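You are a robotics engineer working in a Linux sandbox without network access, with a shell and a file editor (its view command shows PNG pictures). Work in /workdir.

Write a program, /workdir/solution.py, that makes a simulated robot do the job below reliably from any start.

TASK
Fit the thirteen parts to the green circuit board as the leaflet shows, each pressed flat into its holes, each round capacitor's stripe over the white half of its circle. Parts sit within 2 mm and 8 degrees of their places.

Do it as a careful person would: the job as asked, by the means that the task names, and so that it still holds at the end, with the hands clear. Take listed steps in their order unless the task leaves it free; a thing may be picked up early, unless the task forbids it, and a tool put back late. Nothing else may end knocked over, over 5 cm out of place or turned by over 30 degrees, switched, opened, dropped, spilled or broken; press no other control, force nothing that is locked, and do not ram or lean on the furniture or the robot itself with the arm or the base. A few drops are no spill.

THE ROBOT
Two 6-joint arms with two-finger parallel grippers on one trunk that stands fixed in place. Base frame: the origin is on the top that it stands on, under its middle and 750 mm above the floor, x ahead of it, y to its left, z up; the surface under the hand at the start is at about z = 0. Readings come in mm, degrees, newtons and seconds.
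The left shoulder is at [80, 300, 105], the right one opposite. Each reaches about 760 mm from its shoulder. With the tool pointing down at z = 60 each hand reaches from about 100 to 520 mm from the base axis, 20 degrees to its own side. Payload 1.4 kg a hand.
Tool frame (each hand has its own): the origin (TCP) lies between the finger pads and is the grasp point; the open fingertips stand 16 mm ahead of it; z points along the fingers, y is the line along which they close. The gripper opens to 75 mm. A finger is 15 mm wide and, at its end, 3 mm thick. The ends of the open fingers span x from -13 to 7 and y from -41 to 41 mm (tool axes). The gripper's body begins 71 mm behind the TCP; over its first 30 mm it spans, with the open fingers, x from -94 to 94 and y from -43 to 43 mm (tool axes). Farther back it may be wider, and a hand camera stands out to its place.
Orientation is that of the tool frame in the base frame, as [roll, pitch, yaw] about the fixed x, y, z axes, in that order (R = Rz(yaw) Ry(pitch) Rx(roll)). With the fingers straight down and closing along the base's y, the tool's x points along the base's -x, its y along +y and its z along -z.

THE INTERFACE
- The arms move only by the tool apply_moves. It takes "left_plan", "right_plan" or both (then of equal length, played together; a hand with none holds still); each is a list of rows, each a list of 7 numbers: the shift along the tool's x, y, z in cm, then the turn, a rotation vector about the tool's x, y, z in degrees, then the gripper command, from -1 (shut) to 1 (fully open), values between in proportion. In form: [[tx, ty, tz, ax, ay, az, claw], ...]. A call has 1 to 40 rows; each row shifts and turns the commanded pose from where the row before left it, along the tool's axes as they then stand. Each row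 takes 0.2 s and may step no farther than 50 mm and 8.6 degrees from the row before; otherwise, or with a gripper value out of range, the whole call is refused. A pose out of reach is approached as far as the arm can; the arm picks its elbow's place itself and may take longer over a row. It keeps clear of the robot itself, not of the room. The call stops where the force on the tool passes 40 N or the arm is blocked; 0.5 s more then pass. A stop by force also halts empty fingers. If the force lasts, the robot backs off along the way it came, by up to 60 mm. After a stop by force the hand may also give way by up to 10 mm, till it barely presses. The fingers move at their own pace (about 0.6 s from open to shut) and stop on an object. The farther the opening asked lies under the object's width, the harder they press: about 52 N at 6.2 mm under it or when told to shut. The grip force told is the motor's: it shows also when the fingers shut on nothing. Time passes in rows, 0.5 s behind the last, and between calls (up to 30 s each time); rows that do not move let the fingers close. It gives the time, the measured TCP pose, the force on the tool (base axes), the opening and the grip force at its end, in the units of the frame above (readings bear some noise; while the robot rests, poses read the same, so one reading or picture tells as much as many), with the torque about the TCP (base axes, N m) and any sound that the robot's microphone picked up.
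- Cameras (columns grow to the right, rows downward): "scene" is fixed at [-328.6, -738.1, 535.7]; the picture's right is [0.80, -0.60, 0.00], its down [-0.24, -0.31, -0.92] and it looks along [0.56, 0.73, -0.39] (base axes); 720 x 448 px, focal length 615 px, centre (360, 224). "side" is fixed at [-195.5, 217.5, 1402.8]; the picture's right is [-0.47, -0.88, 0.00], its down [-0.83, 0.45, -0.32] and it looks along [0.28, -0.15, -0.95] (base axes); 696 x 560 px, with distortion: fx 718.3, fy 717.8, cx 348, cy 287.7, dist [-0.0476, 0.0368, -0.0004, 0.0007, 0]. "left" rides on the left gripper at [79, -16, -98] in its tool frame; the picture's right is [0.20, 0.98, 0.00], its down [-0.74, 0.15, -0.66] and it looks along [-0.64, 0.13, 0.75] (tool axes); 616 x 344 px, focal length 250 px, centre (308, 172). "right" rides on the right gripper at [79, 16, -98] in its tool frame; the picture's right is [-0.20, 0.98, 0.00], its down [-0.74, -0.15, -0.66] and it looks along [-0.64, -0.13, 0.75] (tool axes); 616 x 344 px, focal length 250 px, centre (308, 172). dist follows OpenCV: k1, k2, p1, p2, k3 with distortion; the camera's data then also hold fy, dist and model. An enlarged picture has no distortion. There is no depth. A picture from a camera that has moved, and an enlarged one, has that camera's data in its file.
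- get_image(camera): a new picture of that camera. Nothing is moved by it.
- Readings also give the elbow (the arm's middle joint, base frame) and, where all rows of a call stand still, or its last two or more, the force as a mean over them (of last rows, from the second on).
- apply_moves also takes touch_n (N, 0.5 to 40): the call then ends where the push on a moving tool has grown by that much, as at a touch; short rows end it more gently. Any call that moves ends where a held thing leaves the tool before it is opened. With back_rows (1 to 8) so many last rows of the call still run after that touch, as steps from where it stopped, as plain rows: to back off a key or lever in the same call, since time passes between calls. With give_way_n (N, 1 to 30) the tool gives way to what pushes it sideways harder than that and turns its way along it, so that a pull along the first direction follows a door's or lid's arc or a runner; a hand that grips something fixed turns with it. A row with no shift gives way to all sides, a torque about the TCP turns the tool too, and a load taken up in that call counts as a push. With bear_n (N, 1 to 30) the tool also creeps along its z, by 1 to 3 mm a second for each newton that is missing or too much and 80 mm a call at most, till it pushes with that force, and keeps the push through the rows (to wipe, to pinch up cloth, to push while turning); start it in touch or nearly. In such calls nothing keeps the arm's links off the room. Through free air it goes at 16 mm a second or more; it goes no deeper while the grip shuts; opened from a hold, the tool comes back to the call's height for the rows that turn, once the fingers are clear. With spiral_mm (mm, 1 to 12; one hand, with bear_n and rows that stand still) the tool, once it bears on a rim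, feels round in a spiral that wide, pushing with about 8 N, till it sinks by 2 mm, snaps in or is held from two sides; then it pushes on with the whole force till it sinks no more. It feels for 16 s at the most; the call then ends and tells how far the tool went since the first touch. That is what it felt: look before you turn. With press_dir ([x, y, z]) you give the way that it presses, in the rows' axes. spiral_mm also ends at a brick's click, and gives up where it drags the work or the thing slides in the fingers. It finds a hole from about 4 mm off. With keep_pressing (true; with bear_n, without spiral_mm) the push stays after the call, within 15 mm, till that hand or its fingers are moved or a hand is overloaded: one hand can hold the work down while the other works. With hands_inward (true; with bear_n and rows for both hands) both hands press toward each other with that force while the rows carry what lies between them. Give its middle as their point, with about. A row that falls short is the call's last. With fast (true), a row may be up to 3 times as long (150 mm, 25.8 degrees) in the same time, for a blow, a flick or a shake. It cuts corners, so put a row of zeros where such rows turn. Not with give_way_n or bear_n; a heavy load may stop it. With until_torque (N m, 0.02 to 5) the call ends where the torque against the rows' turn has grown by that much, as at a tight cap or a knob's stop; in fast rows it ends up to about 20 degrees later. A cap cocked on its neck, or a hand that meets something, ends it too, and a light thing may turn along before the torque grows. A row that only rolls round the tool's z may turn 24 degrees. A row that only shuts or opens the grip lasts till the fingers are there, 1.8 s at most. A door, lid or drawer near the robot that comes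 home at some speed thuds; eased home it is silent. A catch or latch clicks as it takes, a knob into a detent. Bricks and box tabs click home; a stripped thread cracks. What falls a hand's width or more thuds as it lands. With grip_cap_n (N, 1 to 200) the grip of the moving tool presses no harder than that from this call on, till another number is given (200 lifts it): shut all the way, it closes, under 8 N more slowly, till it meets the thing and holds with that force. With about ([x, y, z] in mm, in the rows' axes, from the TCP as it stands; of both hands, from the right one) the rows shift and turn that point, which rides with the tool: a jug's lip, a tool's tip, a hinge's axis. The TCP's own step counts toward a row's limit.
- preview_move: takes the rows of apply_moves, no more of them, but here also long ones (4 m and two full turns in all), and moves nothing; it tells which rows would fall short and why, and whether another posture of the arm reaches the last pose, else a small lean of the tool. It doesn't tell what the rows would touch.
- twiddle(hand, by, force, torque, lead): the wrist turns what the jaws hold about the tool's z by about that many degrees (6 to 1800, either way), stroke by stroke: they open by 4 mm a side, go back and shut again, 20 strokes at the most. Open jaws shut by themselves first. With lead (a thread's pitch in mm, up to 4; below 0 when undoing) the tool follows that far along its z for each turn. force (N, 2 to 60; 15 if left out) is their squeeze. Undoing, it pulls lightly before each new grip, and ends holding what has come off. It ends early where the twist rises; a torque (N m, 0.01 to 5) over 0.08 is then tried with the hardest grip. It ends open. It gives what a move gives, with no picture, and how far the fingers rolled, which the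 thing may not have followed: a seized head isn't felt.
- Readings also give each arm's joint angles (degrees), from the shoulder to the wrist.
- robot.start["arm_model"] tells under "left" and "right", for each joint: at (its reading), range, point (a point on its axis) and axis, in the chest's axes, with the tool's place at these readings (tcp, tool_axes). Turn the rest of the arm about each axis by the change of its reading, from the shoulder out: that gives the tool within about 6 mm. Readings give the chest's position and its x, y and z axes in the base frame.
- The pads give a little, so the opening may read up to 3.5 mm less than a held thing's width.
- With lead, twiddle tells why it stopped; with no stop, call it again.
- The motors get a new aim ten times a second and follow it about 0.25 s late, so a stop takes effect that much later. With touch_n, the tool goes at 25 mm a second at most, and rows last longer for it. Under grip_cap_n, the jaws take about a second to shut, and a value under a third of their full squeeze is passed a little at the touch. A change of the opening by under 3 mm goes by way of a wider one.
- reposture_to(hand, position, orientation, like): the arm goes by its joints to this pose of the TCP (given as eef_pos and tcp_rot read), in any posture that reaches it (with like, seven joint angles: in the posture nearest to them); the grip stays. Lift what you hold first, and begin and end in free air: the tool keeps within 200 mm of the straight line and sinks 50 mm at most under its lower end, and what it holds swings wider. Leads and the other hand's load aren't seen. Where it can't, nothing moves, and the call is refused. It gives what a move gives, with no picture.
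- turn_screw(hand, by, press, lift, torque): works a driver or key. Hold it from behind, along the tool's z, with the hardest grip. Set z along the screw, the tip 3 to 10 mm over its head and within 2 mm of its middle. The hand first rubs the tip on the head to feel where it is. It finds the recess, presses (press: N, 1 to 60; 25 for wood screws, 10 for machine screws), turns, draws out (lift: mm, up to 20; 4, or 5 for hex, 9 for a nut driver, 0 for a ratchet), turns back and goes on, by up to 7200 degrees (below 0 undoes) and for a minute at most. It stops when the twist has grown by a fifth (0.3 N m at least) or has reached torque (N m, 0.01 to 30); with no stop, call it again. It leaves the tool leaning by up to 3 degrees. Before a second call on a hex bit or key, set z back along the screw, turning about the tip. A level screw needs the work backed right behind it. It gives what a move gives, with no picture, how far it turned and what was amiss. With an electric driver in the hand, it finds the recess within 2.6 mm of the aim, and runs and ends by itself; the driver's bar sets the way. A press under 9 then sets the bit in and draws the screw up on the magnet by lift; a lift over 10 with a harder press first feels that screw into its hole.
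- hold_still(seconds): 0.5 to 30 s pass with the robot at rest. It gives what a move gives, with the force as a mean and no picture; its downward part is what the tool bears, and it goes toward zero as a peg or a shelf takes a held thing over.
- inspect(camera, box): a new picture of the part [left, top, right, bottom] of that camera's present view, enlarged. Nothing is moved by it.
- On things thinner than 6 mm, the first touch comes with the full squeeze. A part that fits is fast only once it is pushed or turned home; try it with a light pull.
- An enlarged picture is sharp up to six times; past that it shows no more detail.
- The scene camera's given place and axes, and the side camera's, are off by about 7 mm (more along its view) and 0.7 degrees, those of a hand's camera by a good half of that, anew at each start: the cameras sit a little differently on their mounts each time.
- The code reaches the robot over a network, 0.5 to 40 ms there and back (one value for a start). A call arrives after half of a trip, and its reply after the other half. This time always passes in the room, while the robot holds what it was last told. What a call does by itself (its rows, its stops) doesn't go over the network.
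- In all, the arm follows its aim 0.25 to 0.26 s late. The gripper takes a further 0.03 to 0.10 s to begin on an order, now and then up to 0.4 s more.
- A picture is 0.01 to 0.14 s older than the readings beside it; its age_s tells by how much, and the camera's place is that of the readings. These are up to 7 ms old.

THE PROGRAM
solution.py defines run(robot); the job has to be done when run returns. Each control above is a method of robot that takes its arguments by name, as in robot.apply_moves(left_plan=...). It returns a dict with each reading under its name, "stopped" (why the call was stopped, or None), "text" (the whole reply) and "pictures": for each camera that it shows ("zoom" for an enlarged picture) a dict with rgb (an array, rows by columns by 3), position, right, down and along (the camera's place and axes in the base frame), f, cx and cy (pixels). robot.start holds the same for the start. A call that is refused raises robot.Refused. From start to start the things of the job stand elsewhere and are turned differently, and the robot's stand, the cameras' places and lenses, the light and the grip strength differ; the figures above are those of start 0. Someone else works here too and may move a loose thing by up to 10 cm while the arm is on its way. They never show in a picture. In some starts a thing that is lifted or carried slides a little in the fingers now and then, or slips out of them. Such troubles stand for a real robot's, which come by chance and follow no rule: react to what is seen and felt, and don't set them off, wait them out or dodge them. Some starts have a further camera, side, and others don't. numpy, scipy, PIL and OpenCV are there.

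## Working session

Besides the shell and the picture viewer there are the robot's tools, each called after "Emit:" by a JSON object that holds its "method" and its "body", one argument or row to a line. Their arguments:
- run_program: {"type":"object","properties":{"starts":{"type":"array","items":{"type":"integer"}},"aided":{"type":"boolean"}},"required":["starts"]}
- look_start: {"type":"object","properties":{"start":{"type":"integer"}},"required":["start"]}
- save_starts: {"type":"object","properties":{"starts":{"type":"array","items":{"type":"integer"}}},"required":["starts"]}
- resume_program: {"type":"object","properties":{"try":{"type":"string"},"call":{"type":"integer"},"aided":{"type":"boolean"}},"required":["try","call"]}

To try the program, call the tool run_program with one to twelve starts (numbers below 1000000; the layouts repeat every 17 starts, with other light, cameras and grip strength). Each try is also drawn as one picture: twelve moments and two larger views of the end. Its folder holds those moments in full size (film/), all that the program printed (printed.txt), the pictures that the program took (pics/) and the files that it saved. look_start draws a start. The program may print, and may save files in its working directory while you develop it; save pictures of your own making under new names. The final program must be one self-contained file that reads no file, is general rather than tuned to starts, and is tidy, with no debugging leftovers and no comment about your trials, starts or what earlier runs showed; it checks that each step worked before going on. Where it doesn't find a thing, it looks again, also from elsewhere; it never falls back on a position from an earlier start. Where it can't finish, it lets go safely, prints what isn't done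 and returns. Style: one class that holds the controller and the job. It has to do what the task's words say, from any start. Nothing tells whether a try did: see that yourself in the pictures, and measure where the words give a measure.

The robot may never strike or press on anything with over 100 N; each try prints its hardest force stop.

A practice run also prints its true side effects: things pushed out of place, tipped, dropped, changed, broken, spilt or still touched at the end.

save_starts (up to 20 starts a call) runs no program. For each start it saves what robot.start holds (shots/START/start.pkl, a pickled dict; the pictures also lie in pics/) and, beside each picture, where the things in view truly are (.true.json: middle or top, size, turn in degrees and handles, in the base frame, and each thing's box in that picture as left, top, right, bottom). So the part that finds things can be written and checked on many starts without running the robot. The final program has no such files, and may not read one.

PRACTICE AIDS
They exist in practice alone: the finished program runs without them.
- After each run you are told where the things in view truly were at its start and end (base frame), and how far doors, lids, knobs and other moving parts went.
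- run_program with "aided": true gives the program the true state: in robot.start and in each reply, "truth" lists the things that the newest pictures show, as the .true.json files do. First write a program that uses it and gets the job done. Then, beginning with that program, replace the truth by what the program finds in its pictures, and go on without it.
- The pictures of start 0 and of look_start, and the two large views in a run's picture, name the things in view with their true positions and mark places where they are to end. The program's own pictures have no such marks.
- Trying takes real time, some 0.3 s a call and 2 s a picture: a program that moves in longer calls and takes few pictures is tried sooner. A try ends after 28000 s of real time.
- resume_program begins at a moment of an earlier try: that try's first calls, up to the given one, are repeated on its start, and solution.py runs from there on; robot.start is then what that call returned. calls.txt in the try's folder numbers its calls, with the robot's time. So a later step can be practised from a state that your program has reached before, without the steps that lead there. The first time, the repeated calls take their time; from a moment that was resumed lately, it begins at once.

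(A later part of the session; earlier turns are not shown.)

```bash
cd /workdir && cat src/c_parts.py src/e_search.py
```

```text
# ---------------------------------------------------------------- the parts and the fingers

# For each kind: the size of its body, its pins, the paint that marks it out, and whether it is round.
# A part's origin is the middle of its underside; fitted, its axes are the board's.
KINDS = {"terminal": ((12, 16, 15), ((-2, -3.8), (-2, 3.8)), "green", False),
         "inlet": ((16, 24, 15), ((5, -4.3), (5, 4.3)), "dark", False),
         "varistor": ((8, 18, 20), ((0, -3.8), (0, 3.8)), "blue", False),
         "film capacitor": ((10, 26, 19), ((0, -11), (0, 11)), "yellow", False),
         "coil": ((13.2, 13.2, 22), ((-3, 0), (3, 0)), "copper", True),
         "choke": ((24, 18, 23.5), ((-6.5, -5), (6.5, -5), (-6.5, 5), (6.5, 5)), "copper", False),
         "small capacitor": ((12.6, 12.6, 25), ((-2.5, 0), (2.5, 0)), "green", True),
         "transformer": ((36, 38, 30), ((-8, 15), (8, 15), (-13, -15), (13, -15)), "yellow", False),
         "large capacitor": ((25, 25, 32), ((-5, 0), (5, 0)), "dark", True),
         "silver heat sink": ((36, 14, 32), ((-14, 1), (14, 1), (0, -4.6)), "metal", False),
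         "black heat sink": ((36, 14, 32), ((-14, 1), (14, 1), (0, -4.6)), "dark", False)}
STRIPE = 36.0


def capacitor_model(radius, height, disc, sleeve, stripe, legs):
    """A can with a crimped rim and a bright lid, its stripe toward -x."""
    can = [(radius - 0.55, 2.75), (radius, 3.6), (radius, height - 0.75), (radius - 0.75, height)]
    rim = [(radius - 0.75, 0.0), (radius, 0.75), (radius, 2.0), (radius - 0.55, 2.75)]
    pieces = [piece(lathe(can), sleeve), piece(lathe(rim), sleeve, crease=0.0),
              piece(lathe([(disc, height - 1), (disc, height + 0.15)]), "light", 1.2, 1.2, False)]
    marks = []
    for out in axis_rot(2, [180 - STRIPE, 180 + STRIPE])[:, :, 0]:
        side, lid = out * (radius + 0.1), UP * (height + 0.1)
        marks += [mark(side + 3.8 * UP, side + (height - 0.8) * UP, out), mark(lid + disc * out, lid + (radius - 0.8) * out, UP)]
    model = build_model(pieces + legs, marks)
    x, y, z = model.spots[:, :3].T
    out = np.hypot(x, y)
    model.spots[(x < -out * np.cos(np.radians(STRIPE))) & (out > disc) & (z > 0.2), 7] = PAINTS.index(stripe)
    return model


def part_model(name):
    """What a kind of part looks like."""
    legs, paint = pins(*KINDS[name][1]), KINDS[name][2]
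    if name == "small capacitor":
        return capacitor_model(6.4, 25.2, 4.0, paint, "cream", legs)
    if name == "large capacitor":
        return capacitor_model(12.5, 32.1, 7.8, paint, "light", legs)
    if name == "film capacitor":
        pieces = [piece(bevelled(5.02, 13.05, (0, 19.35), 0.8), paint)]
    elif name == "varistor":
        pieces = [piece(bevelled(4.02, 9.04, (0, 20.35), 0.8), paint)]
    elif name == "terminal":
        pieces = [piece(bevelled(6.04, 8.05, (0, 15.3), 0.8), paint)]
        for y in (-3.83, 3.83):
            pieces += [piece(lathe([(2.5, 14.5), (2.5, 15.6)], (-2, y, 0), sides=12), "metal", 1.2, 1.2, False),
                       piece(corners((5, 6.15), (y - 2.2, y + 2.2), (2.5, 8.1)), "dark", 1.2, 1.2, False)]
    elif name == "inlet":
        pieces = [piece(bevelled((-1, 8.03), 12.05, (0, 15.2), 0.5), paint),
                  piece(bevelled((-8.03, -1), 12.05, (0, 15.2), 0.25), paint),
                  piece(corners((-8.1, -7), 10.1, (3.0, 13.0)), paint, 0.7, 0.7, False)]
        pieces += [piece(corners((3, 8.25), (y - 1.45, y + 1.45), (0, 15.4)), "metal", 1.2, 0.3, False) for y in (-4.3, 4.3)]
    elif name == "choke":
        pieces = [piece(bevelled(12.03, 9.03, (0, 3.2), 0.3), "dark"), piece(bevelled(12.1, 2.5, (20.5, 23.55), 0.3), "dark")]
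        pieces += [piece(corners((x - 0.5, x + 0.5), 9, (3.2, 20.4)), "dark", 0.7, 0.2) for x in (-8.8, 0, 8.8)]
        pieces += [piece(lathe([(8.1, x - 3.9), (8.1, x + 3.9)], (0, 0, 11.8), 0, 24), paint) for x in (-4.4, 4.4)]
        pieces += [piece(corners((x - 1.2, x + 1.2), 2.5, (3.2, 20.5)), "dark", 0.7, 0.3) for x in (-10.7, 10.7)]
    elif name == "transformer":
        pieces = [piece(bevelled(17, 19, (0, 4.8), 0.4), "dark"), piece(bevelled(18, 13, (4.8, 30.1), 1.2), paint),
                  piece(np.r_[corners(11.1, 12.4, (7, 26.8)), corners(6.5, 17.6, (10, 24))], paint, 0.4, 0.0),
                  piece(lathe([(2.8, 29), (2.8, 30.3)], (-12, -9.25, 0), sides=16), "red", 3.0, 3.0, False)]
    elif name == "coil":
        pieces = [piece(lathe([(6.15, 0), (6.55, 0.4), (6.55, 2.7)]), "dark"),
                  piece(lathe([(6.5, 2.7), (6.5, 18.7)]), paint, crease=0.1),
                  piece(lathe([(4.1, 18.7), (4.1, 21.35), (3.6, 21.85)], sides=24), "dark")]
    else:
        pieces = [piece(bevelled(18, (-2.2, 0.6), (0, 32.15), 0.2), paint), piece(bevelled(7.8, (-6.9, -2.2), (4, 24.2), 0.3), "dark"),
                  piece(lathe([(2.6, -7.9), (2.6, -6.9)], (0, 0, 19.4), 1, 16), "metal", hides=False)]
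        pieces += [piece(corners((x - 0.6, x + 0.6), (0.6, 6.85), (0, 32.15)), paint, 0.5, 0.15) for x in np.linspace(-17.4, 17.4, 7)]
        pieces += [piece(corners((x - 0.5, x + 0.5), (-4.9, -4.3), (0, 4)), "metal", 0.4, 0.0, False) for x in (-5.4, 0, 5.4)]
    return build_model(pieces + legs)


def resting_poses(cloud, weight_at):
    """The poses in which a convex body stays put on a level floor."""
    hull = ConvexHull(cloud)
    poses = []
    for plane in np.unique(hull.equations.round(4), axis=0):
        face = cloud[np.abs(cloud @ plane[:3] + plane[3]) < 0.02]
        axis = np.cross(plane[:3], -UP)
        tilt = np.degrees(np.arccos(np.clip(-plane[2], -1, 1)))
        T = pose(rot(tilt * (unit(axis) if np.linalg.norm(axis) > 1e-6 else np.array([1.0, 0, 0]))), [0, 0, -plane[3]])
        outline = cv2.convexHull(carry(T, face)[:, :2].astype(np.float32))
        if cv2.pointPolygonTest(outline, tuple(carry(T, [weight_at])[0, :2]), True) > 0.3:
            poses.append(T)
    return np.array(poses)


def build_kind(name):
    size, places, paint, is_round = KINDS[name]
    size = np.array(size, float)
    centre = np.array([0, 0, size[2] / 2])
    flips = [(0, 0, 0), (180, 0, 0)] + ([] if is_round else [(0, 180, 0), (0, 0, 180)])
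    twins = twist([(0, 0, 0) + f for f in flips])
    if is_round:
        twins = (twins[:, None] @ pose(axis_rot(2, np.arange(0, 360, 10.0)))).reshape(-1, 4, 4)
        body = lathe([(size[0] / 2, 0), (size[0] / 2, size[2])], sides=12)
    else:
        body = corners(size[0] / 2, size[1] / 2, (0, size[2]))
        for axis in range(3):
            if abs(size[axis - 1] - size[axis - 2]) < 2.5:
                twins = np.concatenate([twins, twins @ turn(90 * np.eye(3)[axis])])
    tips = np.array([(x, y, -PIN_LENGTH) for x, y in places])
    rests = resting_poses(np.r_[body, tips], centre)
    if name == "large capacitor":
        rests = np.concatenate([rests, [shift(0, 0, PIN_LENGTH)] * 4])
    low, high = np.r_[-size[:2] / 2, -PIN_LENGTH], size * (0.5, 0.5, 1)
    cells = np.ceil((high - low) / 14).astype(int)
    middles = low + (np.indices(cells).reshape(3, -1).T + 0.5) * (high - low) / cells
    balls = np.c_[middles, np.full(len(middles), 0.42 * np.linalg.norm((high - low) / cells))]
    either_way = name in ("film capacitor", "varistor", "coil", "choke")
    return Record(name=name, size=size, centre=centre, paint=paint, round=is_round, striped=is_round and not either_way,
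                  body=body, tips=tips, balls=balls, model=part_model(name), twins=shift(centre) @ twins @ shift(-centre),
                  rests=np.concatenate([rests, [np.eye(4)]]), symmetries=pose(axis_rot(2, [0.0, 180.0][:1 + either_way])))


# Cuts through a finger from its tip back: z, least and most x, and y of its inner and outer face beyond half the opening.
FINGER = np.array([(16.0, -4.6, 7.0, 0.0, 1.8), (0.2, -19.0, 7.3, 0.05, 4.4), (-13.0, -29.4, 7.4, 0.7, 6.6),
                   (-31.0, -47.8, 7.6, 1.8, 14.0), (-44.0, -69.0, 7.8, 2.6, 20.0), (-53.0, -94.0, 8.0, 3.2, 24.0),
                   (-70.0, -94.0, 8.0, 4.0, 24.0)])
OPEN = 75.0


def finger_points(width, side, cuts):
    return np.array([(x, side * (width / 2 + y), z) for z, *spans in FINGER[cuts] for x in spans[:2] for y in spans[2:]])


@lru_cache(maxsize=None)
def finger_screen(width):
    """The fingers and the gripper's body as convex bodies in the tool frame."""
    bodies = [finger_points(width, side, cuts) for side in (-1, 1) for cuts in ([0, 1, 2], [2, 3], [3, 4, 5, 6])]
    return bundle([faces_of(b) for b in bodies + [corners((-94, 7), 43, (-95, -62))]])


# ---------------------------------------------------------------- searching for a model's pose

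def ramp(x, low, high):
    return np.clip((x - low) / (high - low), 0, 1)


def grey_tint(rgb):
    """The tint that a camera gives to grey things."""
    pixels = rgb[::4, ::4].reshape(-1, 3) + 3.0
    tints = pixels / pixels.mean(1, keepdims=True)
    return np.median(tints[np.ptp(tints, axis=1) < 0.35], axis=0)


def paint_odds(rgb, white, level):
    """For each paint, how much each pixel's colour speaks for it, from -1 to 1.

    white is the bench's tint in this camera, level its brightness in this picture.
    """
    hue, tint, value = cv2.split(cv2.cvtColor((rgb.astype(np.float32) + 3) / white.astype(np.float32), cv2.COLOR_RGB2HSV))
    bright = value / level

    def coloured(middle, half, least, full):
        return ramp(np.abs(wrap(hue - middle)), half + 10, half) * ramp(tint, least, full)

    grey = ramp(tint, 0.42, 0.25)
    glare = ramp(rgb.min(-1), 200, 235)
    odds = {"dark": grey * (1.7 * ramp(bright, 0.9, 0.4) + 0.3) - 1,
            "metal": grey * (1 + 0.3 * ramp(bright, 1.1, 1.4)) - 1,
            "light": grey * (0.4 + 0.6 * ramp(bright, 0.4, 0.8) + 0.6 * ramp(bright, 1.0, 1.4)) - 1,
            "yellow": np.maximum(2 * coloured(52, 14, 0.1, 0.3), 1.2 * glare) - 1,
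            "blue": 2 * coloured(208, 12, 0.2, 0.4) - 1,
            "green": 2 * coloured(132, 25, 0.12, 0.3) - 1,
            "cream": np.maximum(2 * coloured(50, 16, 0.1, 0.22), glare) - 1,
            "copper": 2 * coloured(20, 12, 0.2, 0.4) - 1,
            "red": 2 * coloured(358, 10, 0.3, 0.5) - 1}
    return np.stack([odds[name] for name in PAINTS], -1).astype(np.float32)


def close_up(view, centre, half, grain=0.25):
    """A square cut from a view, aimed at a point and so many mm to the pixel there."""
    eye = view.camera[:3, 3]
    along = unit(centre - eye)
    right = unit(np.cross(view.camera[:3, 1], along))
    size = 2 * int(half / grain)
    cut = Record(camera=pose(np.stack([right, np.cross(along, right), along], 1), eye),
                 f=np.linalg.norm(centre - eye) / grain, centre=np.full(2, size / 2 - 0.5))
    lens = [np.array([[v.f, 0, v.centre[0]], [0, v.f, v.centre[1]], [0, 0, 1]]) for v in (view, cut)]
    warp = lens[0] @ view.camera[:3, :3].T @ cut.camera[:3, :3] @ np.linalg.inv(lens[1])
    flags = cv2.INTER_LINEAR | cv2.WARP_INVERSE_MAP
    cut.rgb, cut.tones = (cv2.warpPerspective(a, warp, (size, size), flags=flags, borderMode=cv2.BORDER_REPLICATE)
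                          for a in (view.rgb, tones(view)))
    steps = np.linspace(-half, half, 48)
    grid = centre + (steps[:, None, None] * cut.camera[:3, 1] + steps[:, None] * right).reshape(-1, 3)
    valid = (in_picture(view, project(view, grid)[0]) & unscreened(view, grid)).reshape(48, 48).astype(np.uint8)
    cut.valid = cv2.resize(cv2.erode(valid, np.ones((3, 3))), (size, size), interpolation=cv2.INTER_NEAREST).astype(np.float32)
    return cut


def cue_maps(view, centre, half):
    """Coarse maps of edge directions and of paints around a point."""
    cut = close_up(view, centre, half)
    gx, gy = (cv2.Sobel(cut.tones, cv2.CV_32F, *d, scale=0.25) for d in ((1, 0), (0, 1)))
    field = np.dstack([(gx * gx - gy * gy).sum(-1), 2 * (gx * gy).sum(-1)])
    field *= (cut.valid / (np.linalg.norm(field, axis=-1) + 2 * EDGE_STEP ** 2))[..., None]
    size = (len(field) // 2,) * 2
    field, rgb, valid = (cv2.resize(a, size, interpolation=cv2.INTER_AREA) for a in (field, cut.rgb, cut.valid))
    value = (rgb / view.white).max(-1)
    grey = (valid > 0.5) & ((rgb / view.white).min(-1) > 0.8 * value)
    level = np.percentile(value[grey], 65) if grey.sum() > 50 else np.median(value)
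    paints = paint_odds(rgb, view.white, level) * valid[..., None]
    lines = []
    for blur in (3.2, 1.6):
        spread = cv2.GaussianBlur(field, (0, 0), blur) * (1.7 * blur)
        spread /= np.maximum(np.linalg.norm(spread, axis=-1, keepdims=True), 1)
        lines.append(np.dstack([spread, valid]))
    return Record(camera=cut.camera, f=cut.f / 2, centre=np.full(2, size[0] / 2 - 0.5), size=size[0], lines=lines,
                  paints=paints, soft_paints=cv2.blur(paints, (5, 5)))


def spiral_directions(count):
    k = np.arange(count) + 0.5
    z, a = 1 - 2 * k / count, k * np.pi * (3 - 5 ** 0.5)
    return np.c_[np.sqrt(1 - z * z) * np.cos(a), np.sqrt(1 - z * z) * np.sin(a), z]


OUTLOOKS = spiral_directions(140).astype(np.float32)
PAINT_WORTH = 0.12


def sketches(model):
    """For each way to look at a model, a few points that stand for its edges and faces."""
    if model.sketches is None:
        def spread(weight, count):
            return np.searchsorted(np.cumsum(weight), (np.arange(count) + 0.5) * weight.sum() / count)

        rows = []
        for outlook in OUTLOOKS:
            points, along, weight = seen_edges(model, model.middle + 170 * outlook)
            spots, area, paint = seen_spots(model, model.middle + 170 * outlook)
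            e, s = spread(weight, 48), spread(area, 32)
            rows.append((np.r_[points[e] - model.middle, spots[s] - model.middle, along[e]].T, weight.sum(), area.sum(), paint[s]))
        columns = [np.array(c) for c in zip(*rows)]
        model.sketches = Record(points=columns[0].astype(np.float32), length=columns[1], area=columns[2], paint=columns[3])
    return model.sketches


def rough_scores(model, turns, middles, maps, level):
    """How well many poses of a model, given by their turns and middles, fit the coarse maps."""
    sketch = sketches(model)
    total = np.zeros(len(turns))
    for m in maps:
        R = (m.camera[:3, :3].T @ turns).astype(np.float32)
        t = ((middles - m.camera[:3, 3]) @ m.camera[:3, :3]).astype(np.float32)
        outlook = np.argmin(np.einsum("ni,nij->nj", t, R) @ OUTLOOKS.T, axis=1)
        local = R @ sketch.points[outlook]
        points = local[:, :, :80] + t[:, :, None]
        pixels = np.clip(points[:, :2] * (np.float32(m.f) / points[:, 2:]) + np.float32(m.size / 2), 0, m.size - 1).astype(np.int32)
        index = pixels[:, 1] * m.size + pixels[:, 0]
        dx, dy = local[:, 0, 80:], local[:, 1, 80:]
        line = m.lines[level].reshape(-1, 3).take(index[:, :48], axis=0)
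        fit = (line[..., 0] * (dy * dy - dx * dx) - 2 * line[..., 1] * dx * dy) / (dx * dx + dy * dy + 1e-3) - 0.25 * line[..., 2]
        paint = m.soft_paints.ravel().take(index[:, 48:] * len(PAINTS) + sketch.paint[outlook])
        total += fit.mean(1) * sketch.length[outlook] + PAINT_WORTH * paint.mean(1) * sketch.area[outlook]
    return total


def climb(model, turns, middles, maps, rng, keep=6, swing=12.0):
    """Improve the best of many trial poses by random steps; gives the best few that differ, and their scores."""
    scores = rough_scores(model, turns, middles, maps, 0)
    for count, level, size in ((40, 0, 1.0), (30, 0, 0.7), (20, 1, 0.45), (12, 1, 0.3), (keep, 1, 0.0)):
        order, chosen = np.argsort(-scores)[:400], []
        while len(order) and len(chosen) < count:
            k = order[0]
            chosen.append(k)
            near = angle_between(turns[order], turns[k]) < 1.2 * swing
            order = order[~(near & (np.linalg.norm(middles[order] - middles[k], axis=1) < 4))]
        turns, middles, scores = turns[chosen], middles[chosen], scores[chosen]
        if size:
            steps = rng.normal(size=(len(chosen), 28, 6)) * size * rng.uniform(0.2, 1, (len(chosen), 28, 1))
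            steps[:, 0] = 0
            turns = (rot(steps[..., 3:] * swing) @ turns[:, None]).reshape(-1, 3, 3)
            middles = (steps[..., :3] * 3 + middles[:, None]).reshape(-1, 3)
            scores = rough_scores(model, turns, middles, maps, level)
    return pose(turns, middles - turns @ model.middle), scores


def best_slide(model, T, view, cues, doubt):
    """The sideways shift at which a model fits a view's coarse maps best."""
    steps = np.linspace(-3, 3, 21) * doubt
    grid = np.stack(np.meshgrid(steps, steps), -1).reshape(-1, 2)
    middles = carry(T, [model.middle]) + grid @ view.camera[:3, :2].T
    scores = rough_scores(model, np.tile(T[:3, :3], (len(grid), 1, 1)), middles, [cues], 1)
    return grid[np.argmax(scores - 1.5 * ((grid / doubt) ** 2).sum(1))]


def paint_score(model, fit, maps):
    """The colours' evidence for a fitted pose, and the area that it rests on."""
    total = seen = 0.0
    for m, slide in zip(maps, fit.slides):
        spots, area, paint = seen_spots(model, carry(inv(fit.pose), [m.camera[:3, 3]])[0])
        pixels = project(m, carry(fit.pose, spots) + m.camera[:3, :2] @ slide)[0]
        x, y = np.clip(np.round(pixels), 0, m.size - 1).astype(int).T
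        total += m.paints[y, x, paint] @ (area * np.where(paint == PAINTS.index("red"), 4, 1))
        seen += m.lines[0][y, x, 2] @ area
    return total, max(seen, 1.0)


def polish(model, T, views, maps, stages, prior=None, slides=None):
    if slides is None:
        slides = np.array([best_slide(model, T, view, cues, view.doubt) for view, cues in zip(views, maps)])
    fit = refine(model, T, views, stages, prior, slides)
    if fit:
        total, seen = paint_score(model, fit, maps)
        fit.colour, fit.score = total / seen, fit.evidence + PAINT_WORTH * total
    return fit


def best_fit(fits):
    return max(filter(None, fits), key=lambda fit: fit.score, default=None)


def settle_twins(kind, fit, views, maps):
    """Try the poses in which a part's body looks alike, and keep the best; its lead tells how clear that is."""
    model = kind.model
    poses = fit.pose @ kind.twins
    if kind.round:
        scores = rough_scores(model, poses[:, :3, :3], carry(poses, [model.middle])[:, 0], maps, 1).reshape(2, -1)
        peaks = (scores >= np.roll(scores, 1, 1)) & (scores >= np.roll(scores, -1, 1))
        poses = poses.reshape(2, -1, 4, 4)[np.arange(2)[:, None], np.argsort(np.where(peaks, -scores, 1e9))[:, :3]].reshape(-1, 4, 4)
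    fits = [fit] + [polish(model, T, views, maps, WIDE[2:] + FINE[:1], slides=fit.slides) for T in poses]
    best = best_fit(fits)
    rival = best_fit(f for f in fits if f and angle_between(f.pose, best.pose @ kind.symmetries).min() > 25)
    lead = best.score - (rival.score if rival else 0)
    best = polish(model, best.pose, views, maps, FINE, slides=best.slides)
    if best:
        best.lead = lead
    return best


def rough_poses(kind, maps, centre, floor, rng, doubt=4.0, count=2400):
    """Likely poses of a part that lies about a point, most of them at rest on a floor of that height."""
    rests = kind.rests[rng.integers(len(kind.rests), size=count)]
    middles = centre + doubt * rng.normal(size=(count, 3))
    middles[:, 2] = floor + carry(rests, [kind.model.middle])[:, 0, 2]
    turns = axis_rot(2, rng.uniform(0, 360, count)) @ rests[:, :3, :3]
    askew = count // 3
    turns[:askew] = rot(22 * rng.normal(size=(askew, 3))) @ turns[:askew]
    middles[:askew, 2] += rng.uniform(0, 10, askew)
    return climb(kind.model, turns, middles, maps, rng)


def find_pose(kind, views, maps, poses):
    fit = best_fit(polish(kind.model, T, views, maps, WIDE[1:] + FINE[:1]) for T in poses)
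    return fit and settle_twins(kind, fit, views, maps)


def improve(kind, fit, views, maps, rng):
    """Start anew from poses strewn about a middling fit, for as long as that finds better ones."""
    for _ in range(4):
        if not 0.28 < fit.support < 0.62:
            break
        middle = carry(fit.pose, [kind.model.middle])[0]
        poses = shift(middle) @ twist(rng.normal(size=(14, 6)) * (2.5, 2.5, 2.5, 5, 5, 5)) @ shift(-middle) @ fit.pose
        former, fit = fit, best_fit([fit, find_pose(kind, views, maps, poses)])
        if fit.score < former.score + 5:
            break
    return fit


def settle_roll(kind, fit, views, maps):
    """Try a round part's fit at every roll about its axis, and keep the best."""
    covariance = doubts(fit.pose, (0.5, 0.5, 0.5), (2, 2, 15))
    poses = fit.pose @ pose(axis_rot(2, np.arange(0, 360 / len(kind.symmetries), 15)))
    return best_fit(polish(kind.model, T, views, maps, FINE[:1] + FINE, belief(T, covariance), fit.slides) for T in poses)


def convincing(fit, least=0.44):
    """Whether a fit shows a part that was expected there."""
    return bool(fit) and fit.support + 0.2 * max(fit.colour, 0) > least


def follow_part(kind, view, P, covariance, search):
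    """The best fit of a part in one view, near a pose P that is known with a covariance."""
    model, prior = kind.model, belief(P, covariance)
    maps = [cue_maps(view, carry(P, [model.middle])[0], model.radius + search + 3)]
    slid = shift(view.camera[:3, :2] @ best_slide(model, P, view, maps[0], search / 3)) @ P
    starts = ((P, FINE[:1] + FINE), (P, WIDE + FINE), (slid, WIDE[1:] + FINE))
    fits = [polish(model, T, [view], maps, stages, prior, np.zeros((1, 2))) for T, stages in starts]
    for fit in filter(None, fits):
        change = np.r_[(carry(fit.pose, [model.middle]) - carry(P, [model.middle]))[0], rotvec(fit.pose @ inv(P))]
        fit.score -= 0.5 * change @ prior[1] @ change
    return best_fit(fits)
```

```bash
cd /workdir && cat x_dev.py && cat t_ro3.py && cat x_pull.py && cat t_sum.py sh_log.py
```

```text
import time, pickle, traceback, os, json, copy
np.set_printoptions(precision=2,suppress=True,linewidth=220)
TN={'black mains inlet':'inlet','yellow film capacitor':'film capacitor','blue varistor':'varistor','mains choke':'choke','large black capacitor':'large capacitor','yellow transformer':'transformer','green terminal block':'terminal','copper rod coil':'coil','small green capacitor':'small capacitor','silver heat sink':'silver heat sink','black heat sink':'black heat sink'}
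OPT=json.load(open('/workdir/opt.json')) if os.path.exists('/workdir/opt.json') else {}
OPT.update(OPT.get(os.getcwd().split('start')[-1],{}))
LOG=open('log.txt','w');os.makedirs('v',exist_ok=True)
MOVES=open('moves.pkl','wb')
def say(*a): print(*a,file=LOG,flush=True)
class Skip(Exception):pass
class Counter:
    def __init__(s,robot,n=0): s._r=robot;s.n=n;s.start=robot.start;s.Refused=robot.Refused
    def __getattr__(s,name):
        f=getattr(s._r,name)
        def g(**k):
            s.n+=1;r=f(**k)
            if r.get('stopped'):say('  !! call',s.n,name,'stopped:',r['stopped'],'|',r['text'][:260].replace('\n',' ; '))
            elif name in('apply_moves','reposture_to'):
                odd=[l for l in r['text'].split('\n') if l and 'allow a turn' not in l and 'so far' not in l and not l.startswith(('time_s','left_','right_','chest'))]
                if odd:say('  ?? call',s.n,odd)
                pass
            elif name=='preview_move' and 'every row' not in r['text']:say('  ?? preview',s.n,r['text'][:170].replace('\n',' ; '),'of',len(list(k.values())[0]))
            for key in r:
                if 'sound' in key or 'heard' in key:
                    if r[key]:say('  !! call',s.n,key,r[key])
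            return r
        return g
def slim(v):
    d={k:x for k,x in vars(v).items() if k not in('tones','rgb','screens')};d['jpg']=cv2.imencode('.jpg',v.rgb[:,:,::-1],[1,96])[1];d['screens']=list(v.screens);return d
_seating=seating
def seating(kind,seat,P,eye,unsure):
    r=_seating(kind,seat,P,eye,unsure);E=inv(seat)@P
    say('     seat: off',(carry(E,kind.tips)-kind.tips).mean(0),'turn',rotvec(E),'unsure',unsure,'HOME' if r.home else 'deep' if r.deep else 'entered' if r.entered else 'out');return r
_settle_roll=settle_roll
def settle_roll(kind,fit,views,maps):
    r=_settle_roll(kind,fit,views,maps);pickle.dump(dict(views=[slim(v) for v in views],kind=kind.name,first=fit.pose,slides=fit.slides,fit=r and r.pose),open('v/ro%04d.pkl'%views[-1].n,'wb'))
    if r:say('     roll #%d'%views[-1].n,rotvec(inv(fit.pose)@r.pose),'sup %.2f col %.2f'%(r.support,r.colour),'slides',r.slides.ravel())
    return r
_follow_part=follow_part
def follow_part(kind,view,P,cov,search):
    f=_follow_part(kind,view,P,cov,search);d=slim(view);d.update(kind=kind.name,guess=P,cov=cov,search=search,fit=f and f.pose);pickle.dump(d,open('v/%04d.pkl'%view.n,'wb'))
    if f:
        m=[kind.model.middle];ch=np.r_[(carry(f.pose,m)-carry(P,m))[0]@view.tool[:3,:3],rotvec(f.pose@inv(P))@view.tool[:3,:3]]
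        say('     #%d fit'%view.n,ch,'sup %.2f col %.2f len %.0f swell %.1f'%(f.support,f.colour,f.length,f.swell))
    else:say('     #%d no fit'%view.n)
    return f
class Dev(BoardFitter):
    troubles=0;t0=0
    def look(s,*a,**k):
        v=super().look(*a,**k);v.n=s.robot.n;return v
    def follow(s,h,commands):
        q0=s.aimed_joints(h)
        try:super().follow(h,commands)
        finally:
            t=s.joints(h)-s.aimed_joints(h);pickle.dump(dict(n=s.robot.n,hand=h,q0=q0,commands=np.array(commands),q=s.joints(h),other=s.joints(OTHER[h]),text=s.reply['text'],width=s.opening(h),other_width=s.opening(OTHER[h])),MOVES);MOVES.flush()
            if np.abs(t).max()>2.5:say('  trail call',s.robot.n,h,t,'q',s.joints(h))
    def report(s,t): s.troubles+=1;say('  TROUBLE',type(t).__name__,t,'@',[f.name for f in traceback.extract_tb(t.__traceback__)][2:])
    def stamp(s,*a): say('[%d %.0fs cpu %.0f]'%(s.robot.n,s.reply['time_s'],time.process_time()),*a)
    def save(s):
        d={k:v for k,v in vars(s).items() if k not in('robot','kinds','print_model','stances','parts','held','reply','last')}
        d['parts']=[{**vars(p),'kind':p.kind.name} for p in s.parts];d['held']={h:next((i for i,p in enumerate(s.parts) if p is s.held[h]),None) for h in HANDS}
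        d['reply']={k:v for k,v in s.reply.items() if k!='pictures'};d['n']=s.robot.n;d['start_pictures']=s.robot.start['pictures'] if 'left' in s.robot.start.get('pictures',{}) else None
        pickle.dump(d,open('v/ck%04d.pkl'%s.robot.n,'wb'))
    def fit_step(s,name,slot):
        if name not in OPT.get('only',[name]):return False
        s.stamp('=========',name);s.troubles=0;s.t0=s.reply['time_s']
        if s.reply['time_s']>OPT.get('limit',1e9):raise SystemExit('time')
        try:r=super().fit_step(name,slot)
        except Skip:r=False
        except Exception:say(traceback.format_exc());raise SystemExit('bug')
        s.stamp('done' if r else 'FAILED',name);return r
    def advance(s,part):
        if s.troubles>=OPT.get('troubles',99) or s.reply['time_s']-s.t0>OPT.get('step_limit',1e9):raise Skip()
        s.save();return super().advance(part)
    def plan_pick(s,part,P):
        r=super().plan_pick(part,P)
        if r:say('   plan',r.hand,'cost %.1f'%r.cost,'at',carry(P,[part.kind.centre])[0].round(),'up',P[2,:3],'tip',carry(r.grasp,[[TIP_MIDDLE,0,TIP]])[0].round(1),'lean %.0f open %.0f'%(np.degrees(np.arccos(-(P@r.grasp)[2,2])),r.opening))
        return r
    def pick(s,part,plan): s.stamp('pick');return super().pick(part,plan)
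    def take(s,part):
        if OPT.get('drag') and not getattr(s,'dragged',None)==s.t0:
            s.dragged=s.t0;p=s.plan_drag(part)
            if p:return s.drag(part,p)
        return super().take(part)
    def bring(s,h,part):
        if OPT.get('put') and not getattr(s,'putted',None)==s.t0:
            s.putted=s.t0;return s.put_down(h,part)
        return super().bring(h,part)
    def drag(s,part,p):
        s.stamp('drag',p.hand,'cost %.1f'%p.cost,'from',carry(part.pose,[part.kind.centre])[0].round(),'step',p.step.round(),'dip',p.dip,'lean %.0f'%np.degrees(np.arccos(-p.start[2,2])));super().drag(part,p);say('    dragged to',carry(part.pose,[part.kind.centre])[0].round())
    def present(s,h,part):
        s.stamp('present',h);g=part.grip;super().present(h,part);say('    PRESENTED turn',rotvec(inv(g)@part.grip))
    def hand_over(s,h,part,plan): s.stamp('hand_over',h,'cost %.1f'%plan.cost,'taken tip',carry(plan.taken,[[TIP_MIDDLE,0,TIP]])[0].round(1),'z',plan.taken[:3,2]);return super().hand_over(h,part,plan)
    def insert(s,h,part): s.stamp('insert',h,'tip',carry(inv(part.grip),[[TIP_MIDDLE,0,TIP]])[0].round(1),'z',part.grip[2,:3]);return super().insert(h,part)
    def put_down(s,h,part): s.stamp('put_down',h);return super().put_down(h,part)
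    def dock(s,h,hover,T,*a):
        n=s.robot.n;s.docking=T
        try:super().dock(h,hover,T,*a)
        finally:s.docking=None
    docking=None
    def glide(s,h,T,*a):
        super().glide(h,T,*a)
        if s.docking is T:say('       land',untwist(inv(T)@s.tool(h)),'room %.0f'%s.clearance(h,s.true_joints(h)),'F',s.reply[h+'_wrist_force'])
    def grasp(s,h,part,P):
        try:super().grasp(h,part,P)
        finally:say('     grasp opening %.1f of %.1f force %.0f'%(s.opening(h),grasp_width(part.kind,inv(part.grip)),s.reply[h+'_gripper_force']))
    def line_up(s,h,part,site,doubt):
        n=s.robot.n;r=super().line_up(h,part,site,doubt);l=s.landing(h,part,site.seat,s.true_joints(h));say('    line_up calls',s.robot.n-n,'miss %.2f way %.1f'%(l.miss,l.way*l.sink),'bias',site.bias);return r
    def regard_across(s,part,own):
        g=part.grip;m=[part.kind.model.middle]
        try:super().regard_across(part,own)
        except Trouble as t:say('     across failed',t);raise
        ray=unit(carry(own.tool@g,m)[0]-own.camera[:3,3]);d=(carry(own.tool@part.grip,m)-carry(own.tool@g,m))[0]
        say('     across depth %.2f side %.2f'%(d@ray,np.linalg.norm(d-ray*(d@ray))),'turn',rotvec(inv(g)@part.grip))
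    def lookouts(s,h,part,seat):
        r=super().lookouts(h,part,seat);say('    lookouts',len(r[0]),np.sort(r[2])[::-1][:3]);return r
    def press(s,h,part,seat,force):
        super().press(h,part,seat,force);say('    press',force,'kin',untwist(inv(seat)@s.tool(h)@part.grip),'F',s.reply[h+'_wrist_force'])
    def register(s,view,*a):
        c=view.camera;d=slim(view)
        try:r=super().register(view,*a)
        except Trouble:
            pickle.dump(dict(view=d,args=a,board=s.board,screens=s.screen(view).screens),open('v/bo%04d.pkl'%view.n,'wb'));raise
        d=untwist(inv(s.board)@view.camera@inv(c)@s.board)
        if np.abs(d).max()>1.0 or r.support<.6:say('     #%d board'%view.n,view.hand,d,'sup %.2f len %.0f dist %.0f'%(r.support,r.length,distance(c,s.board)))
        return r
    def two_views(s,*a,**k):
        s.last=super().two_views(*a,**k);return s.last
    def examine(s,spot,kinds,*a):
        kinds=list(kinds);f=super().examine(spot,kinds,*a);vs=s.last;del s.last
        if vs:pickle.dump(dict(views=[slim(v) for v in vs],spot=spot,floor=floor_heights(s.fixtures,spot),kinds=[k.name for k in kinds],fit=f and (f.kind.name,f.pose,f.slides)),open('v/ex%04d.pkl'%s.robot.n,'wb'))
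        s.stamp('examine',np.round(spot),*((f.kind.name,carry(f.pose,[f.kind.model.middle])[0].round(),'up',f.pose[2,:3],'sup %.2f col %.2f score %.0f lead %.1f'%(f.support,f.colour,f.score,f.lead)) if f else ('nothing',len(vs))));return f
    def scan(s,*a):
        vs=super().scan(*a);pickle.dump([slim(v) for v in vs],open('v/sc%04d.pkl'%s.robot.n,'wb'));s.stamp('scanned',len(vs));return vs
    def survey(s,around=None):
        if s.parts and around is None:
            s.troubles+=1
            if s.troubles>=OPT.get('troubles',99):raise Skip()
        s.stamp('survey',around);s.save();super().survey(around);s.stamp('surveyed, lacking',[k.name for k in s.lacking()],'oddments',len(s.oddments))
    def measure(s,part):
        s.stamp('measure');r=super().measure(part);vs=s.last;del s.last
        pickle.dump(dict(views=[slim(v) for v in vs],kind=part.kind.name,seat=s.board@part.seat,fit=r),open('v/me%04d.pkl'%s.robot.n,'wb'))
        say('   MEASURED',part.kind.name,None if r is None else untwist(r));return r
def run(robot):
    if OPT.get('resume'):
        d=pickle.load(open(OPT['resume'],'rb'));R=Counter(robot,d.pop('n'));R.start={**d['reply'],'pictures':d.pop('start_pictures')};c=Dev(R);vars(c).update(d)
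        c.parts=[Record(**{**p,'kind':c.kinds[p['kind']]}) for p in d['parts']];c.held={h:None if i is None else c.parts[i] for h,i in d['held'].items()}
        say('resumed',d['reply']['time_s'],robot.start.get('time_s'))
        for name,u,v in STEPS:
            if not (c.occupant(shift(u,v,0)) and c.occupant(shift(u,v,0)).sure):c.fit_step(name,shift(u,v,0));c.persist(c.empty_hands)
        return
    c=Dev(Counter(robot))
    try:c.work()
    except BaseException:say(traceback.format_exc())
    import resource;c.stamp('end','rss',resource.getrusage(resource.RUSAGE_SELF).ru_maxrss//1000)
from dev import *
from t_ex import load_view
K={n:build_kind(n) for n in ('coil','small capacitor','large capacitor')};ims=[]
def pin_model(k):
    return Record(edges=np.concatenate([mark(t*(1,1,0.1),t*(1,1,0.95),-UP) for t in k.tips]),middle=np.zeros(3),line_width=1.0,swell=1e-3,body=k.model.body)
ERR=dict(zip(range(51,63),(2,6,6,1,3,7,1,5,6,6,0,6)))
for name,k in K.items():
  M=pin_model(k);print(name)
  for s in range(51,63):
    ds=[pickle.load(open(f,'rb')) for f in sorted(glob.glob(f'runs/027_start{s}/v/ro*.pkl'))];ds=[x for x in ds if x['kind']==name and x['views'][1]['doubt']>2]
    for d in ds[-1:] if name=='coil' else ds:
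        vs=[load_view(x) for x in d['views']];P=d['fit'];vs[1].doubt=.4
        T=shift(vs[1].camera[:3,:2]@d['slides'][1])@P
        f=refine(M,T,vs[1:],((1.2,.6,.3),(1.0,.3,.15)),belief(T,doubts(T,(.01,.01,.01),(.01,.01,12))))
        e=unit(carry(inv(P),[vs[1].camera[:3,3]])[0])
        if name=='coil' or abs(e[0])>1.2*abs(e[1]):print(s,'eye',e,'err',ERR[s] if name=='coil' else '',f and 'sup %.2f len %.1f roll %.1f sd %.1f'%(f.support,f.length,rotvec(inv(T)@f.pose)[2],np.sqrt(T[:3,2]@f.spread[3:,3:]@T[:3,2])),f and f.slides)
SPOTS={4:[('transformer',339,633)],5:[('inlet',335,479)],6:[('transformer',334,152)],7:[('small capacitor',186,-159)],9:[('terminal',358,-181),('coil',222,-172)],12:[('small capacitor',188,-177)],14:[('coil',272,-372)],15:[('transformer',339,233)]}
START=int(os.getcwd().split('start')[-1])
class Pull(Dev):
    def strain(s,hand,q,point,force,torque,hold=2):
        lead=push_leads(hand,q,point,force)+chain(hand,q)[2]@torque/STIFFNESS
        goal=s.motor_joints(hand,q,-lead)+lead
        s.follow(hand,np.r_[np.linspace(s.aimed_joints(hand),goal,5)[1:],[goal]*hold])
    def rise(s,hand,height):
        if height!=55:return super().rise(hand,height)
        part=s.held[hand];T=s.T0;q=s.solve(hand,T)[0];mode=OPT['mode'];y=unit(T[:3,1]*(1,1,0));x=np.cross(y,UP);z3=np.zeros(3)
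        phases=dict(A=[(32*UP,z3,30)],
            B=[(22*UP+22*k*y,0.5*k*np.cross(UP,y),2) for k in(1,-1)],
            C=[(28*UP,0.9*k*UP,2) for k in(1,-1)],
            D=[(28*UP,1.2*k*np.cross(UP,y),2) for k in(1,-1)],
            E=[(24*UP+20*k*x,0.4*k*np.cross(UP,x),2) for k in(1,-1)],
            F=[(8*UP+32*k*y,0.6*k*np.cross(UP,y),2) for k in(1,-1)])
        for m in mode:
          for cycle in range(4):
            for force,torque,hold in phases[m]:
                try:s.strain(hand,q,np.array([0,0,8.]),force,torque,hold)
                except Trouble as t:
                    say('   strain trouble',t)
                    if not s.held[hand]:raise
                E=s.tool(hand)@inv(T);say('   strain',m,cycle,'moved',(s.tool(hand)-T)[:3,3],'turn',rotvec(E),'F',s.reply[hand+'_wrist_force'],'M',s.reply[hand+'_torque'],'open',s.opening(hand))
                if (s.tool(hand)-T)[2,3]>25 or distance(s.tool(hand),T)>40:
                    say('   FREE');s.check_hold(hand);return super().rise(hand,20)
            s.follow(hand,[s.joints(hand)]*2);r=s.robot.get_image(camera=hand)
            say('     relaxed',(s.tool(hand)-T)[:3,3],rotvec(s.tool(hand)@inv(T)),[(t['centre'],t['yaw'],t['tilt']) for t in r.get('truth',[]) if TN.get(t['name'])==part.kind.name and np.linalg.norm(np.array(t['centre'])-T[:3,3])<50])
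            if (s.tool(hand)-T)[2,3]>9:break
          else:continue
          break
        s.follow(hand,[s.joints(hand)])
    def grasp(s,h,part,P):
        super().grasp(h,part,P);s.T0=s.tool(h)
def run(robot):
    c=Pull(Counter(robot))
    try:
        c.withdraw();c.prepare()
        for name,x,y in SPOTS[START%17]:
            for k in range(3):
                try:
                    c.parts=[];fit=c.examine(np.array([x,y,20.]),[c.kinds[name]],8.0);c.take_in(fit);part=c.parts[0]
                    part.slot=next(shift(u,v,0) for n,u,v in STEPS if n==name);c.take(part);say('TAKEN',name);c.put_down(c.holder(part),part);break
                except Trouble as t:
                    c.report(t);c.recover()
                    if c.holder(part):break
    except BaseException:say(traceback.format_exc())
import re,glob,sys,collections
C=collections.Counter()
for f in sorted(glob.glob(f'runs/{sys.argv[1]}_start*/log.txt'),key=lambda f:int(f.split('start')[1].split('/')[0])):
    s=f.split('start')[1].split('/')[0]
    if sys.argv[2:] and s not in sys.argv[2:]:continue
    out=[];cur=None;n=0
    for l in open(f):
        m=re.match(r'\[(\d+) (\d+)s cpu (\d+)\] (.*)',l)
        if m:
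            n=m[1];t=m[4]
            if t.startswith('====='):cur=[t[10:].replace(' capacitor','').replace(' heat sink',''),n,'',int(m[2])];out.append(cur)
            elif cur:
                for k,c in(('pick','P'),('hand_over','H'),('present','s'),('insert','I'),('put_down','D'),('drag','G'),('measure','m'),('survey ','V'),('examine','e'),('FAILED','!FAIL')):
                    if t.startswith(k):cur[2]+=c
                if t.startswith('end'):end=t+' %ss cpu %s'%(m[2],m[3])
        elif cur:
            if 'line_up' in l:cur[2]+='.'
            elif 'TROUBLE' in l:cur[2]+='!';C[re.sub(r'\b(left|right|terminal|inlet|varistor|coil|choke|transformer|\w+ capacitor|\w+ heat sink) ?','',l.split('@')[0][10:])]+=1
            elif 'stopped' in l:cur[2]+='#'
            elif 'heard' in l:cur[2]+=''.join(c for k,c in(('snap','*'),('pop','^'),('thud','~')) if k in l)
    norm=lambda x:re.sub(r'^Ve+','',x)
    print(s,end,'|',' '.join(f'{a}@{b}:{norm(c)}' for a,b,c,_ in out if not re.fullmatch(r'(PH?s?I\.{1,2}\*)?m',norm(c))))
for k,v in C.most_common():print(v,k)
import sys,re
run,s,lo,hi=sys.argv[1],sys.argv[2],int(sys.argv[3]),int(sys.argv[4]);n=0
pat=sys.argv[5] if len(sys.argv)>5 else ''
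for l in open(f'runs/{run}_start{s}/log.txt'):
    m=re.match(r'\[(\d+) ',l) or re.search(r'(?:#|call )(\d+)',l)
    if m:n=int(m[1])
    if lo<=n<=hi and not l.startswith('  ?? call') and not (pat and re.search(pat,l)):print(re.sub(r'\[ ','[',re.sub(r' +',' ',l.rstrip()))[:210])
```

```bash
cd /workdir && export OMP_NUM_THREADS=1 && python3 t_sum.py 027 && python3 sh_log.py 027 61 1400 1470 'land|trail' | head -60
```

```text
51 end rss 210 1847s cpu 149 | terminal@153:P!PI.**m inlet@451:PI.**m varistor@514:PHI.**m film@585:GePHI.**m coil@672:P!P!PDePHsI.**^^m choke@815:PI.**m small@859:PHsI.**m small@928:PHsI.**m small@1003:PHsI.**m transformer@1074:PI.**m large@1124:PsI.**m!m silver@1179:PHI.**m black@1241:PHI.**m inlet@1310:m!m!m!m!m!m!m
52 end rss 216 1858s cpu 146 | terminal@141:PHDePHI.**m inlet@466:PDePHI.**m varistor@554:PHI.**m film@623:PHI.**m coil@686:PHsI.**m choke@761:PI.**m small@807:PHsI.**m small@894:PHsI.**m small@977:PHsI.**m transformer@1058:PI.**m large@1108:PsI.**m silver@1164:PH!sI.m black@1252:PDePHI.**m film@1362:m!m!m
53 end rss 213 2063s cpu 184 | terminal@141:PHI.**m inlet@427:PI.**m varistor@476:PHI.**m film@547:PH!H!H!H!DePHI.**m coil@713:P!eVeePHsI.**m!m!m!m!m!m!m choke@836:PI.**m small@892:PHsI.**m small@963:PH!HsI.**m small@1060:PHsDePHsI.**m transformer@1192:PI.**m large@1241:PHsI.**m silver@1316:PHI.**m black@1386:PHI.**m film@1471:m!m small@1508:m!m
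54 end rss 214 1939s cpu 142 | terminal@141:GeGeGeGeGeGeGeGeGeVePDePHI.**m inlet@566:PI.**m varistor@605:PHI.**m film@664:PDePHI.**m coil@752:PHsI.**m choke@819:PI.**m small@858:PHsI.**m small@937:PHsI.**m small@1006:PHsI.**m transformer@1075:PI.**m large@1117:PsI.**m silver@1170:PHDePH!HI.**m black@1305:PHI.**m film@1386:m!m!m!m!m
55 end rss 236 1993s cpu 152 | terminal@155:PDePH!HI.**m inlet@437:PDePI.**m varistor@504:PDePHI.**m film@592:PDePHI.**m coil@683:PDePHsI.**m choke@777:PDePHI.**m small@880:PHsI.**m small@955:PHsI.**m small@1032:PHsI.**m transformer@1113:PI.**m large@1155:PsI.**m silver@1211:PDePHI.**m black@1297:PDePHI.**m film@1405:m!m
56 end rss 227 2438s cpu 215 | terminal@142:PHI.**m inlet@485:P!eP!eP#!D#!D#!DePI.**m varistor@612:P!PH!HI.**m film@698:PDePH!HI.**m coil@807:P!PHsI.**m choke@890:P!eGeGeGePHI.**m small@1016:PDPHsI.**m small@1101:ePHsI.**m small@1193:PH#!eVeeePH!HsI.I.I.!I.**m transformer@1406:PI.**m large@1448:P!PsI.**m silver@1504:PHI.DePHI.**m black@1648:PDePHI.**m inlet@1742:m!m film@1761:m!m choke@1780:m!m
57 end rss 215 3206s cpu 254 | terminal@155:PHI.**m inlet@428:PI.m varistor@480:PHI.**m film@547:GeGeVeGePH!H!HI.**m coil@735:PHsI.**m choke@804:PI.**m small@855:PDePHsI.**m small@962:GeG#!G!G!G!G!G!G!G!G!GeVeeeeGeGeG!!FAIL small@1104:G!G!G!GeGeVeGeP!GePDePHsI.**m transformer@1309:P#!s#!eP#!s##!eP!eP!eP#!s#!eVeP#!s#!!FAIL large@1479:PsI.**!^^I.**m inlet@1572:m!m silver@1621:PHI.**m black@1692:GeVeeeGeGeVeeGeVeGeVeGePHI.**m inlet@1992:m!m small@2036:PHsI.**m transformer@2125:eVeP#!s#!eVeP#!s##!eP!eP!eP#!s#!eVeP#!s#!!FAIL large@2358:
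58 end rss 217 2034s cpu 159 | terminal@141:P!P!P!PHDePH!H!HI.**m inlet@490:PI.**m varistor@555:GeGeVeeGePHI.**m film@717:PHI.**m coil@780:PHsI.**m choke@859:PI.**m small@900:PHsI.**m small@966:P#!eP#!#s!s!s!DePH!HsI.**m small@1108:PHsI.**m transformer@1181:PI.**m large@1235:PsI.**m silver@1292:PHI.**m black@1367:PHI.**m coil@1467:m!m
59 end rss 238 2444s cpu 218 | terminal@142:PHI.**m inlet@479:PI.**m varistor@522:GeP!GePDePH!HI.**m film@687:PDePH!HI.**m coil@794:PHsI.**m choke@869:PI.**m small@919:PHsI.**m small@1003:PDePHsI.**m small@1109:PHHHsI.**m transformer@1196:PI.**m large@1251:PDePHsI.**m silver@1493:PDePHI.**m black@1583:P!P!P!GeVePHI.**m inlet@1712:m!m!m
60 end rss 202 1713s cpu 123 | terminal@141:P#!sI.m inlet@408:P!PI.**m varistor@462:PHI.**m film@531:PH!HI.**m coil@616:P#!#sI.**m choke@686:PI.**m small@735:PHsI.**m small@812:PHsI.**m small@893:PHsI.**m transformer@966:PI.**m large@1013:P!eVePsI.**m silver@1100:PHI.**m black@1167:P!PHI.**m film@1268:m!m
61 end rss 227 2141s cpu 156 | terminal@141:PHI.**m inlet@372:PDePH!H!HI.**m varistor@488:GeGeGePDePHI.**m film@638:PDePH!H!HI.**m coil@770:PHsI.**m choke@847:PI.**m small@895:PHsI.**mm small@972:PHsI.**m small@1045:PHsI.**m transformer@1128:PI.**m large@1181:PsI.**m silver@1241:P!P!PHI.**m black@1323:PHI.**m choke@1426:m!m small@1438:mm!P^^sI.**m inlet@1551:m!m film@1570:m!m small@1607:m!m
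62 end rss 230 2590s cpu 286 | terminal@141:PHI.**m inlet@490:PI.**m varistor@530:PHI.**m film@605:PHI.**m coil@670:PHsI.**m choke@745:PH!HI..**m small@855:PHsI.**m small@932:PHsI.**m small@1005:PDePHsI.**m transformer@1101:PDePI.**m large@1173:PsI.**m silver@1226:GeVeeeeeeeeVee#eeeeeeeeeeeeeeeeeeeeeeeeeeeeeeVeeeeeeeeeeeeeeeeeePHI.**m black@1855:PI.**m varistor@1916:m!m film@1928:m!m!m!m
34 Trouble the board's print doesn't show 
30 Trouble the fingers did not get to their place 
22 NoWay no free way for the arm 
14 Trouble the arm was stopped 
7 NoWay the has the fingers 
6 Trouble the arm fell short 
6 Missing the is stuck 
3 Missing the is not where it was 
3 NoWay the arm was stopped 
3 Trouble the doesn't show in the hand 
2 Missing the fingers missed the 
1 NoWay the arm fell short 
1 Trouble the has the fingers 
1 Trouble the doesn't sit well 
[1401 1891s cpu 134] done terminal
[1401 1891s cpu 134] ========= inlet
[1401 1891s cpu 134] measure
 MEASURED inlet [-0.03 0.05 -0.26 0.19 -0.35 0.01]
[1407 1897s cpu 135] done inlet
[1407 1897s cpu 135] ========= varistor
[1407 1897s cpu 135] measure
 MEASURED varistor [0.06 -0.04 -0.11 0.08 -0.47 0.71]
[1413 1901s cpu 135] done varistor
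[1413 1901s cpu 135] ========= film capacitor
[1413 1901s cpu 135] measure
 MEASURED film capacitor [-0.01 0.38 -0.56 0.31 -0.49 0.42]
[1420 1908s cpu 135] done film capacitor
[1420 1908s cpu 135] ========= coil
[1420 1908s cpu 135] measure
 MEASURED coil [-0.2 0.03 0.28 0.08 0.52 0. ]
[1426 1913s cpu 136] done coil
[1426 1913s cpu 136] ========= choke
[1426 1913s cpu 136] measure
 TROUBLE Trouble the board's print doesn't show @ ['advance', 'verify', 'measure', 'measure', 'register', 'register']
[1432 1919s cpu 136] measure
 #1438 board left [-0.31 -0.39 -0.8 0. -0.03 -0.14] sup 0.60 len 127 dist 213
 MEASURED choke [-0. -0.01 -0.52 -0.02 -0.11 -0.3 ]
[1438 1925s cpu 136] done choke
[1438 1925s cpu 136] ========= small capacitor
[1438 1925s cpu 136] measure
 roll #1444 [-0.01 -0.02 -0.06] sup 0.65 col 0.31 slides [-0.06 -0. 0.05 -0.02]
 MEASURED small capacitor [0.23 -0.04 -0.06 0.13 -0.16 -7.59]
[1444 1929s cpu 137] measure
 roll #1451 [0. 0. -0.1] sup 0.62 col 0.40 slides [-0.01 0.02 0. -0.03]
 MEASURED small capacitor [0.07 0.07 -0.1 0.15 0.02 -7.31]
 TROUBLE Trouble the small capacitor doesn't sit well @ ['advance', 'verify']
 plan left cost 0.0 at [265. 115. 34.] up [-0. 0. 1.] tip [-2. 0.2 13.5] lean 0 open 27
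[1451 1935s cpu 139] pick
 #1454 fit [0.01 0.24 0.32 0.12 -0.02 0.48] sup 0.77 col 0.36 len 137 swell -0.6
 grasp opening 11.0 of 12.6 force 60
 !! call 1460 heard pop
 #1461 fit [-0.79 0.28 0.13 0.2 0.35 0.05] sup 0.83 col 0.51 len 113 swell -0.9
[1461 1953s cpu 140] present left
 #1464 fit [0.02 0.33 -0.02 -0.05 0.15 -0.26] sup 0.82 col 0.44 len 113 swell -0.9
 roll #1467 [-0.01 0.02 0.01] sup 0.75 col 0.48 slides [0. -0. -0.96 -0.41]
 PRESENTED turn [0.27 -0.71 -0.37]
[1467 1962s cpu 140] insert left tip [-2.6 -0.1 12.7] z [-0.01 -0. -1. ]
```

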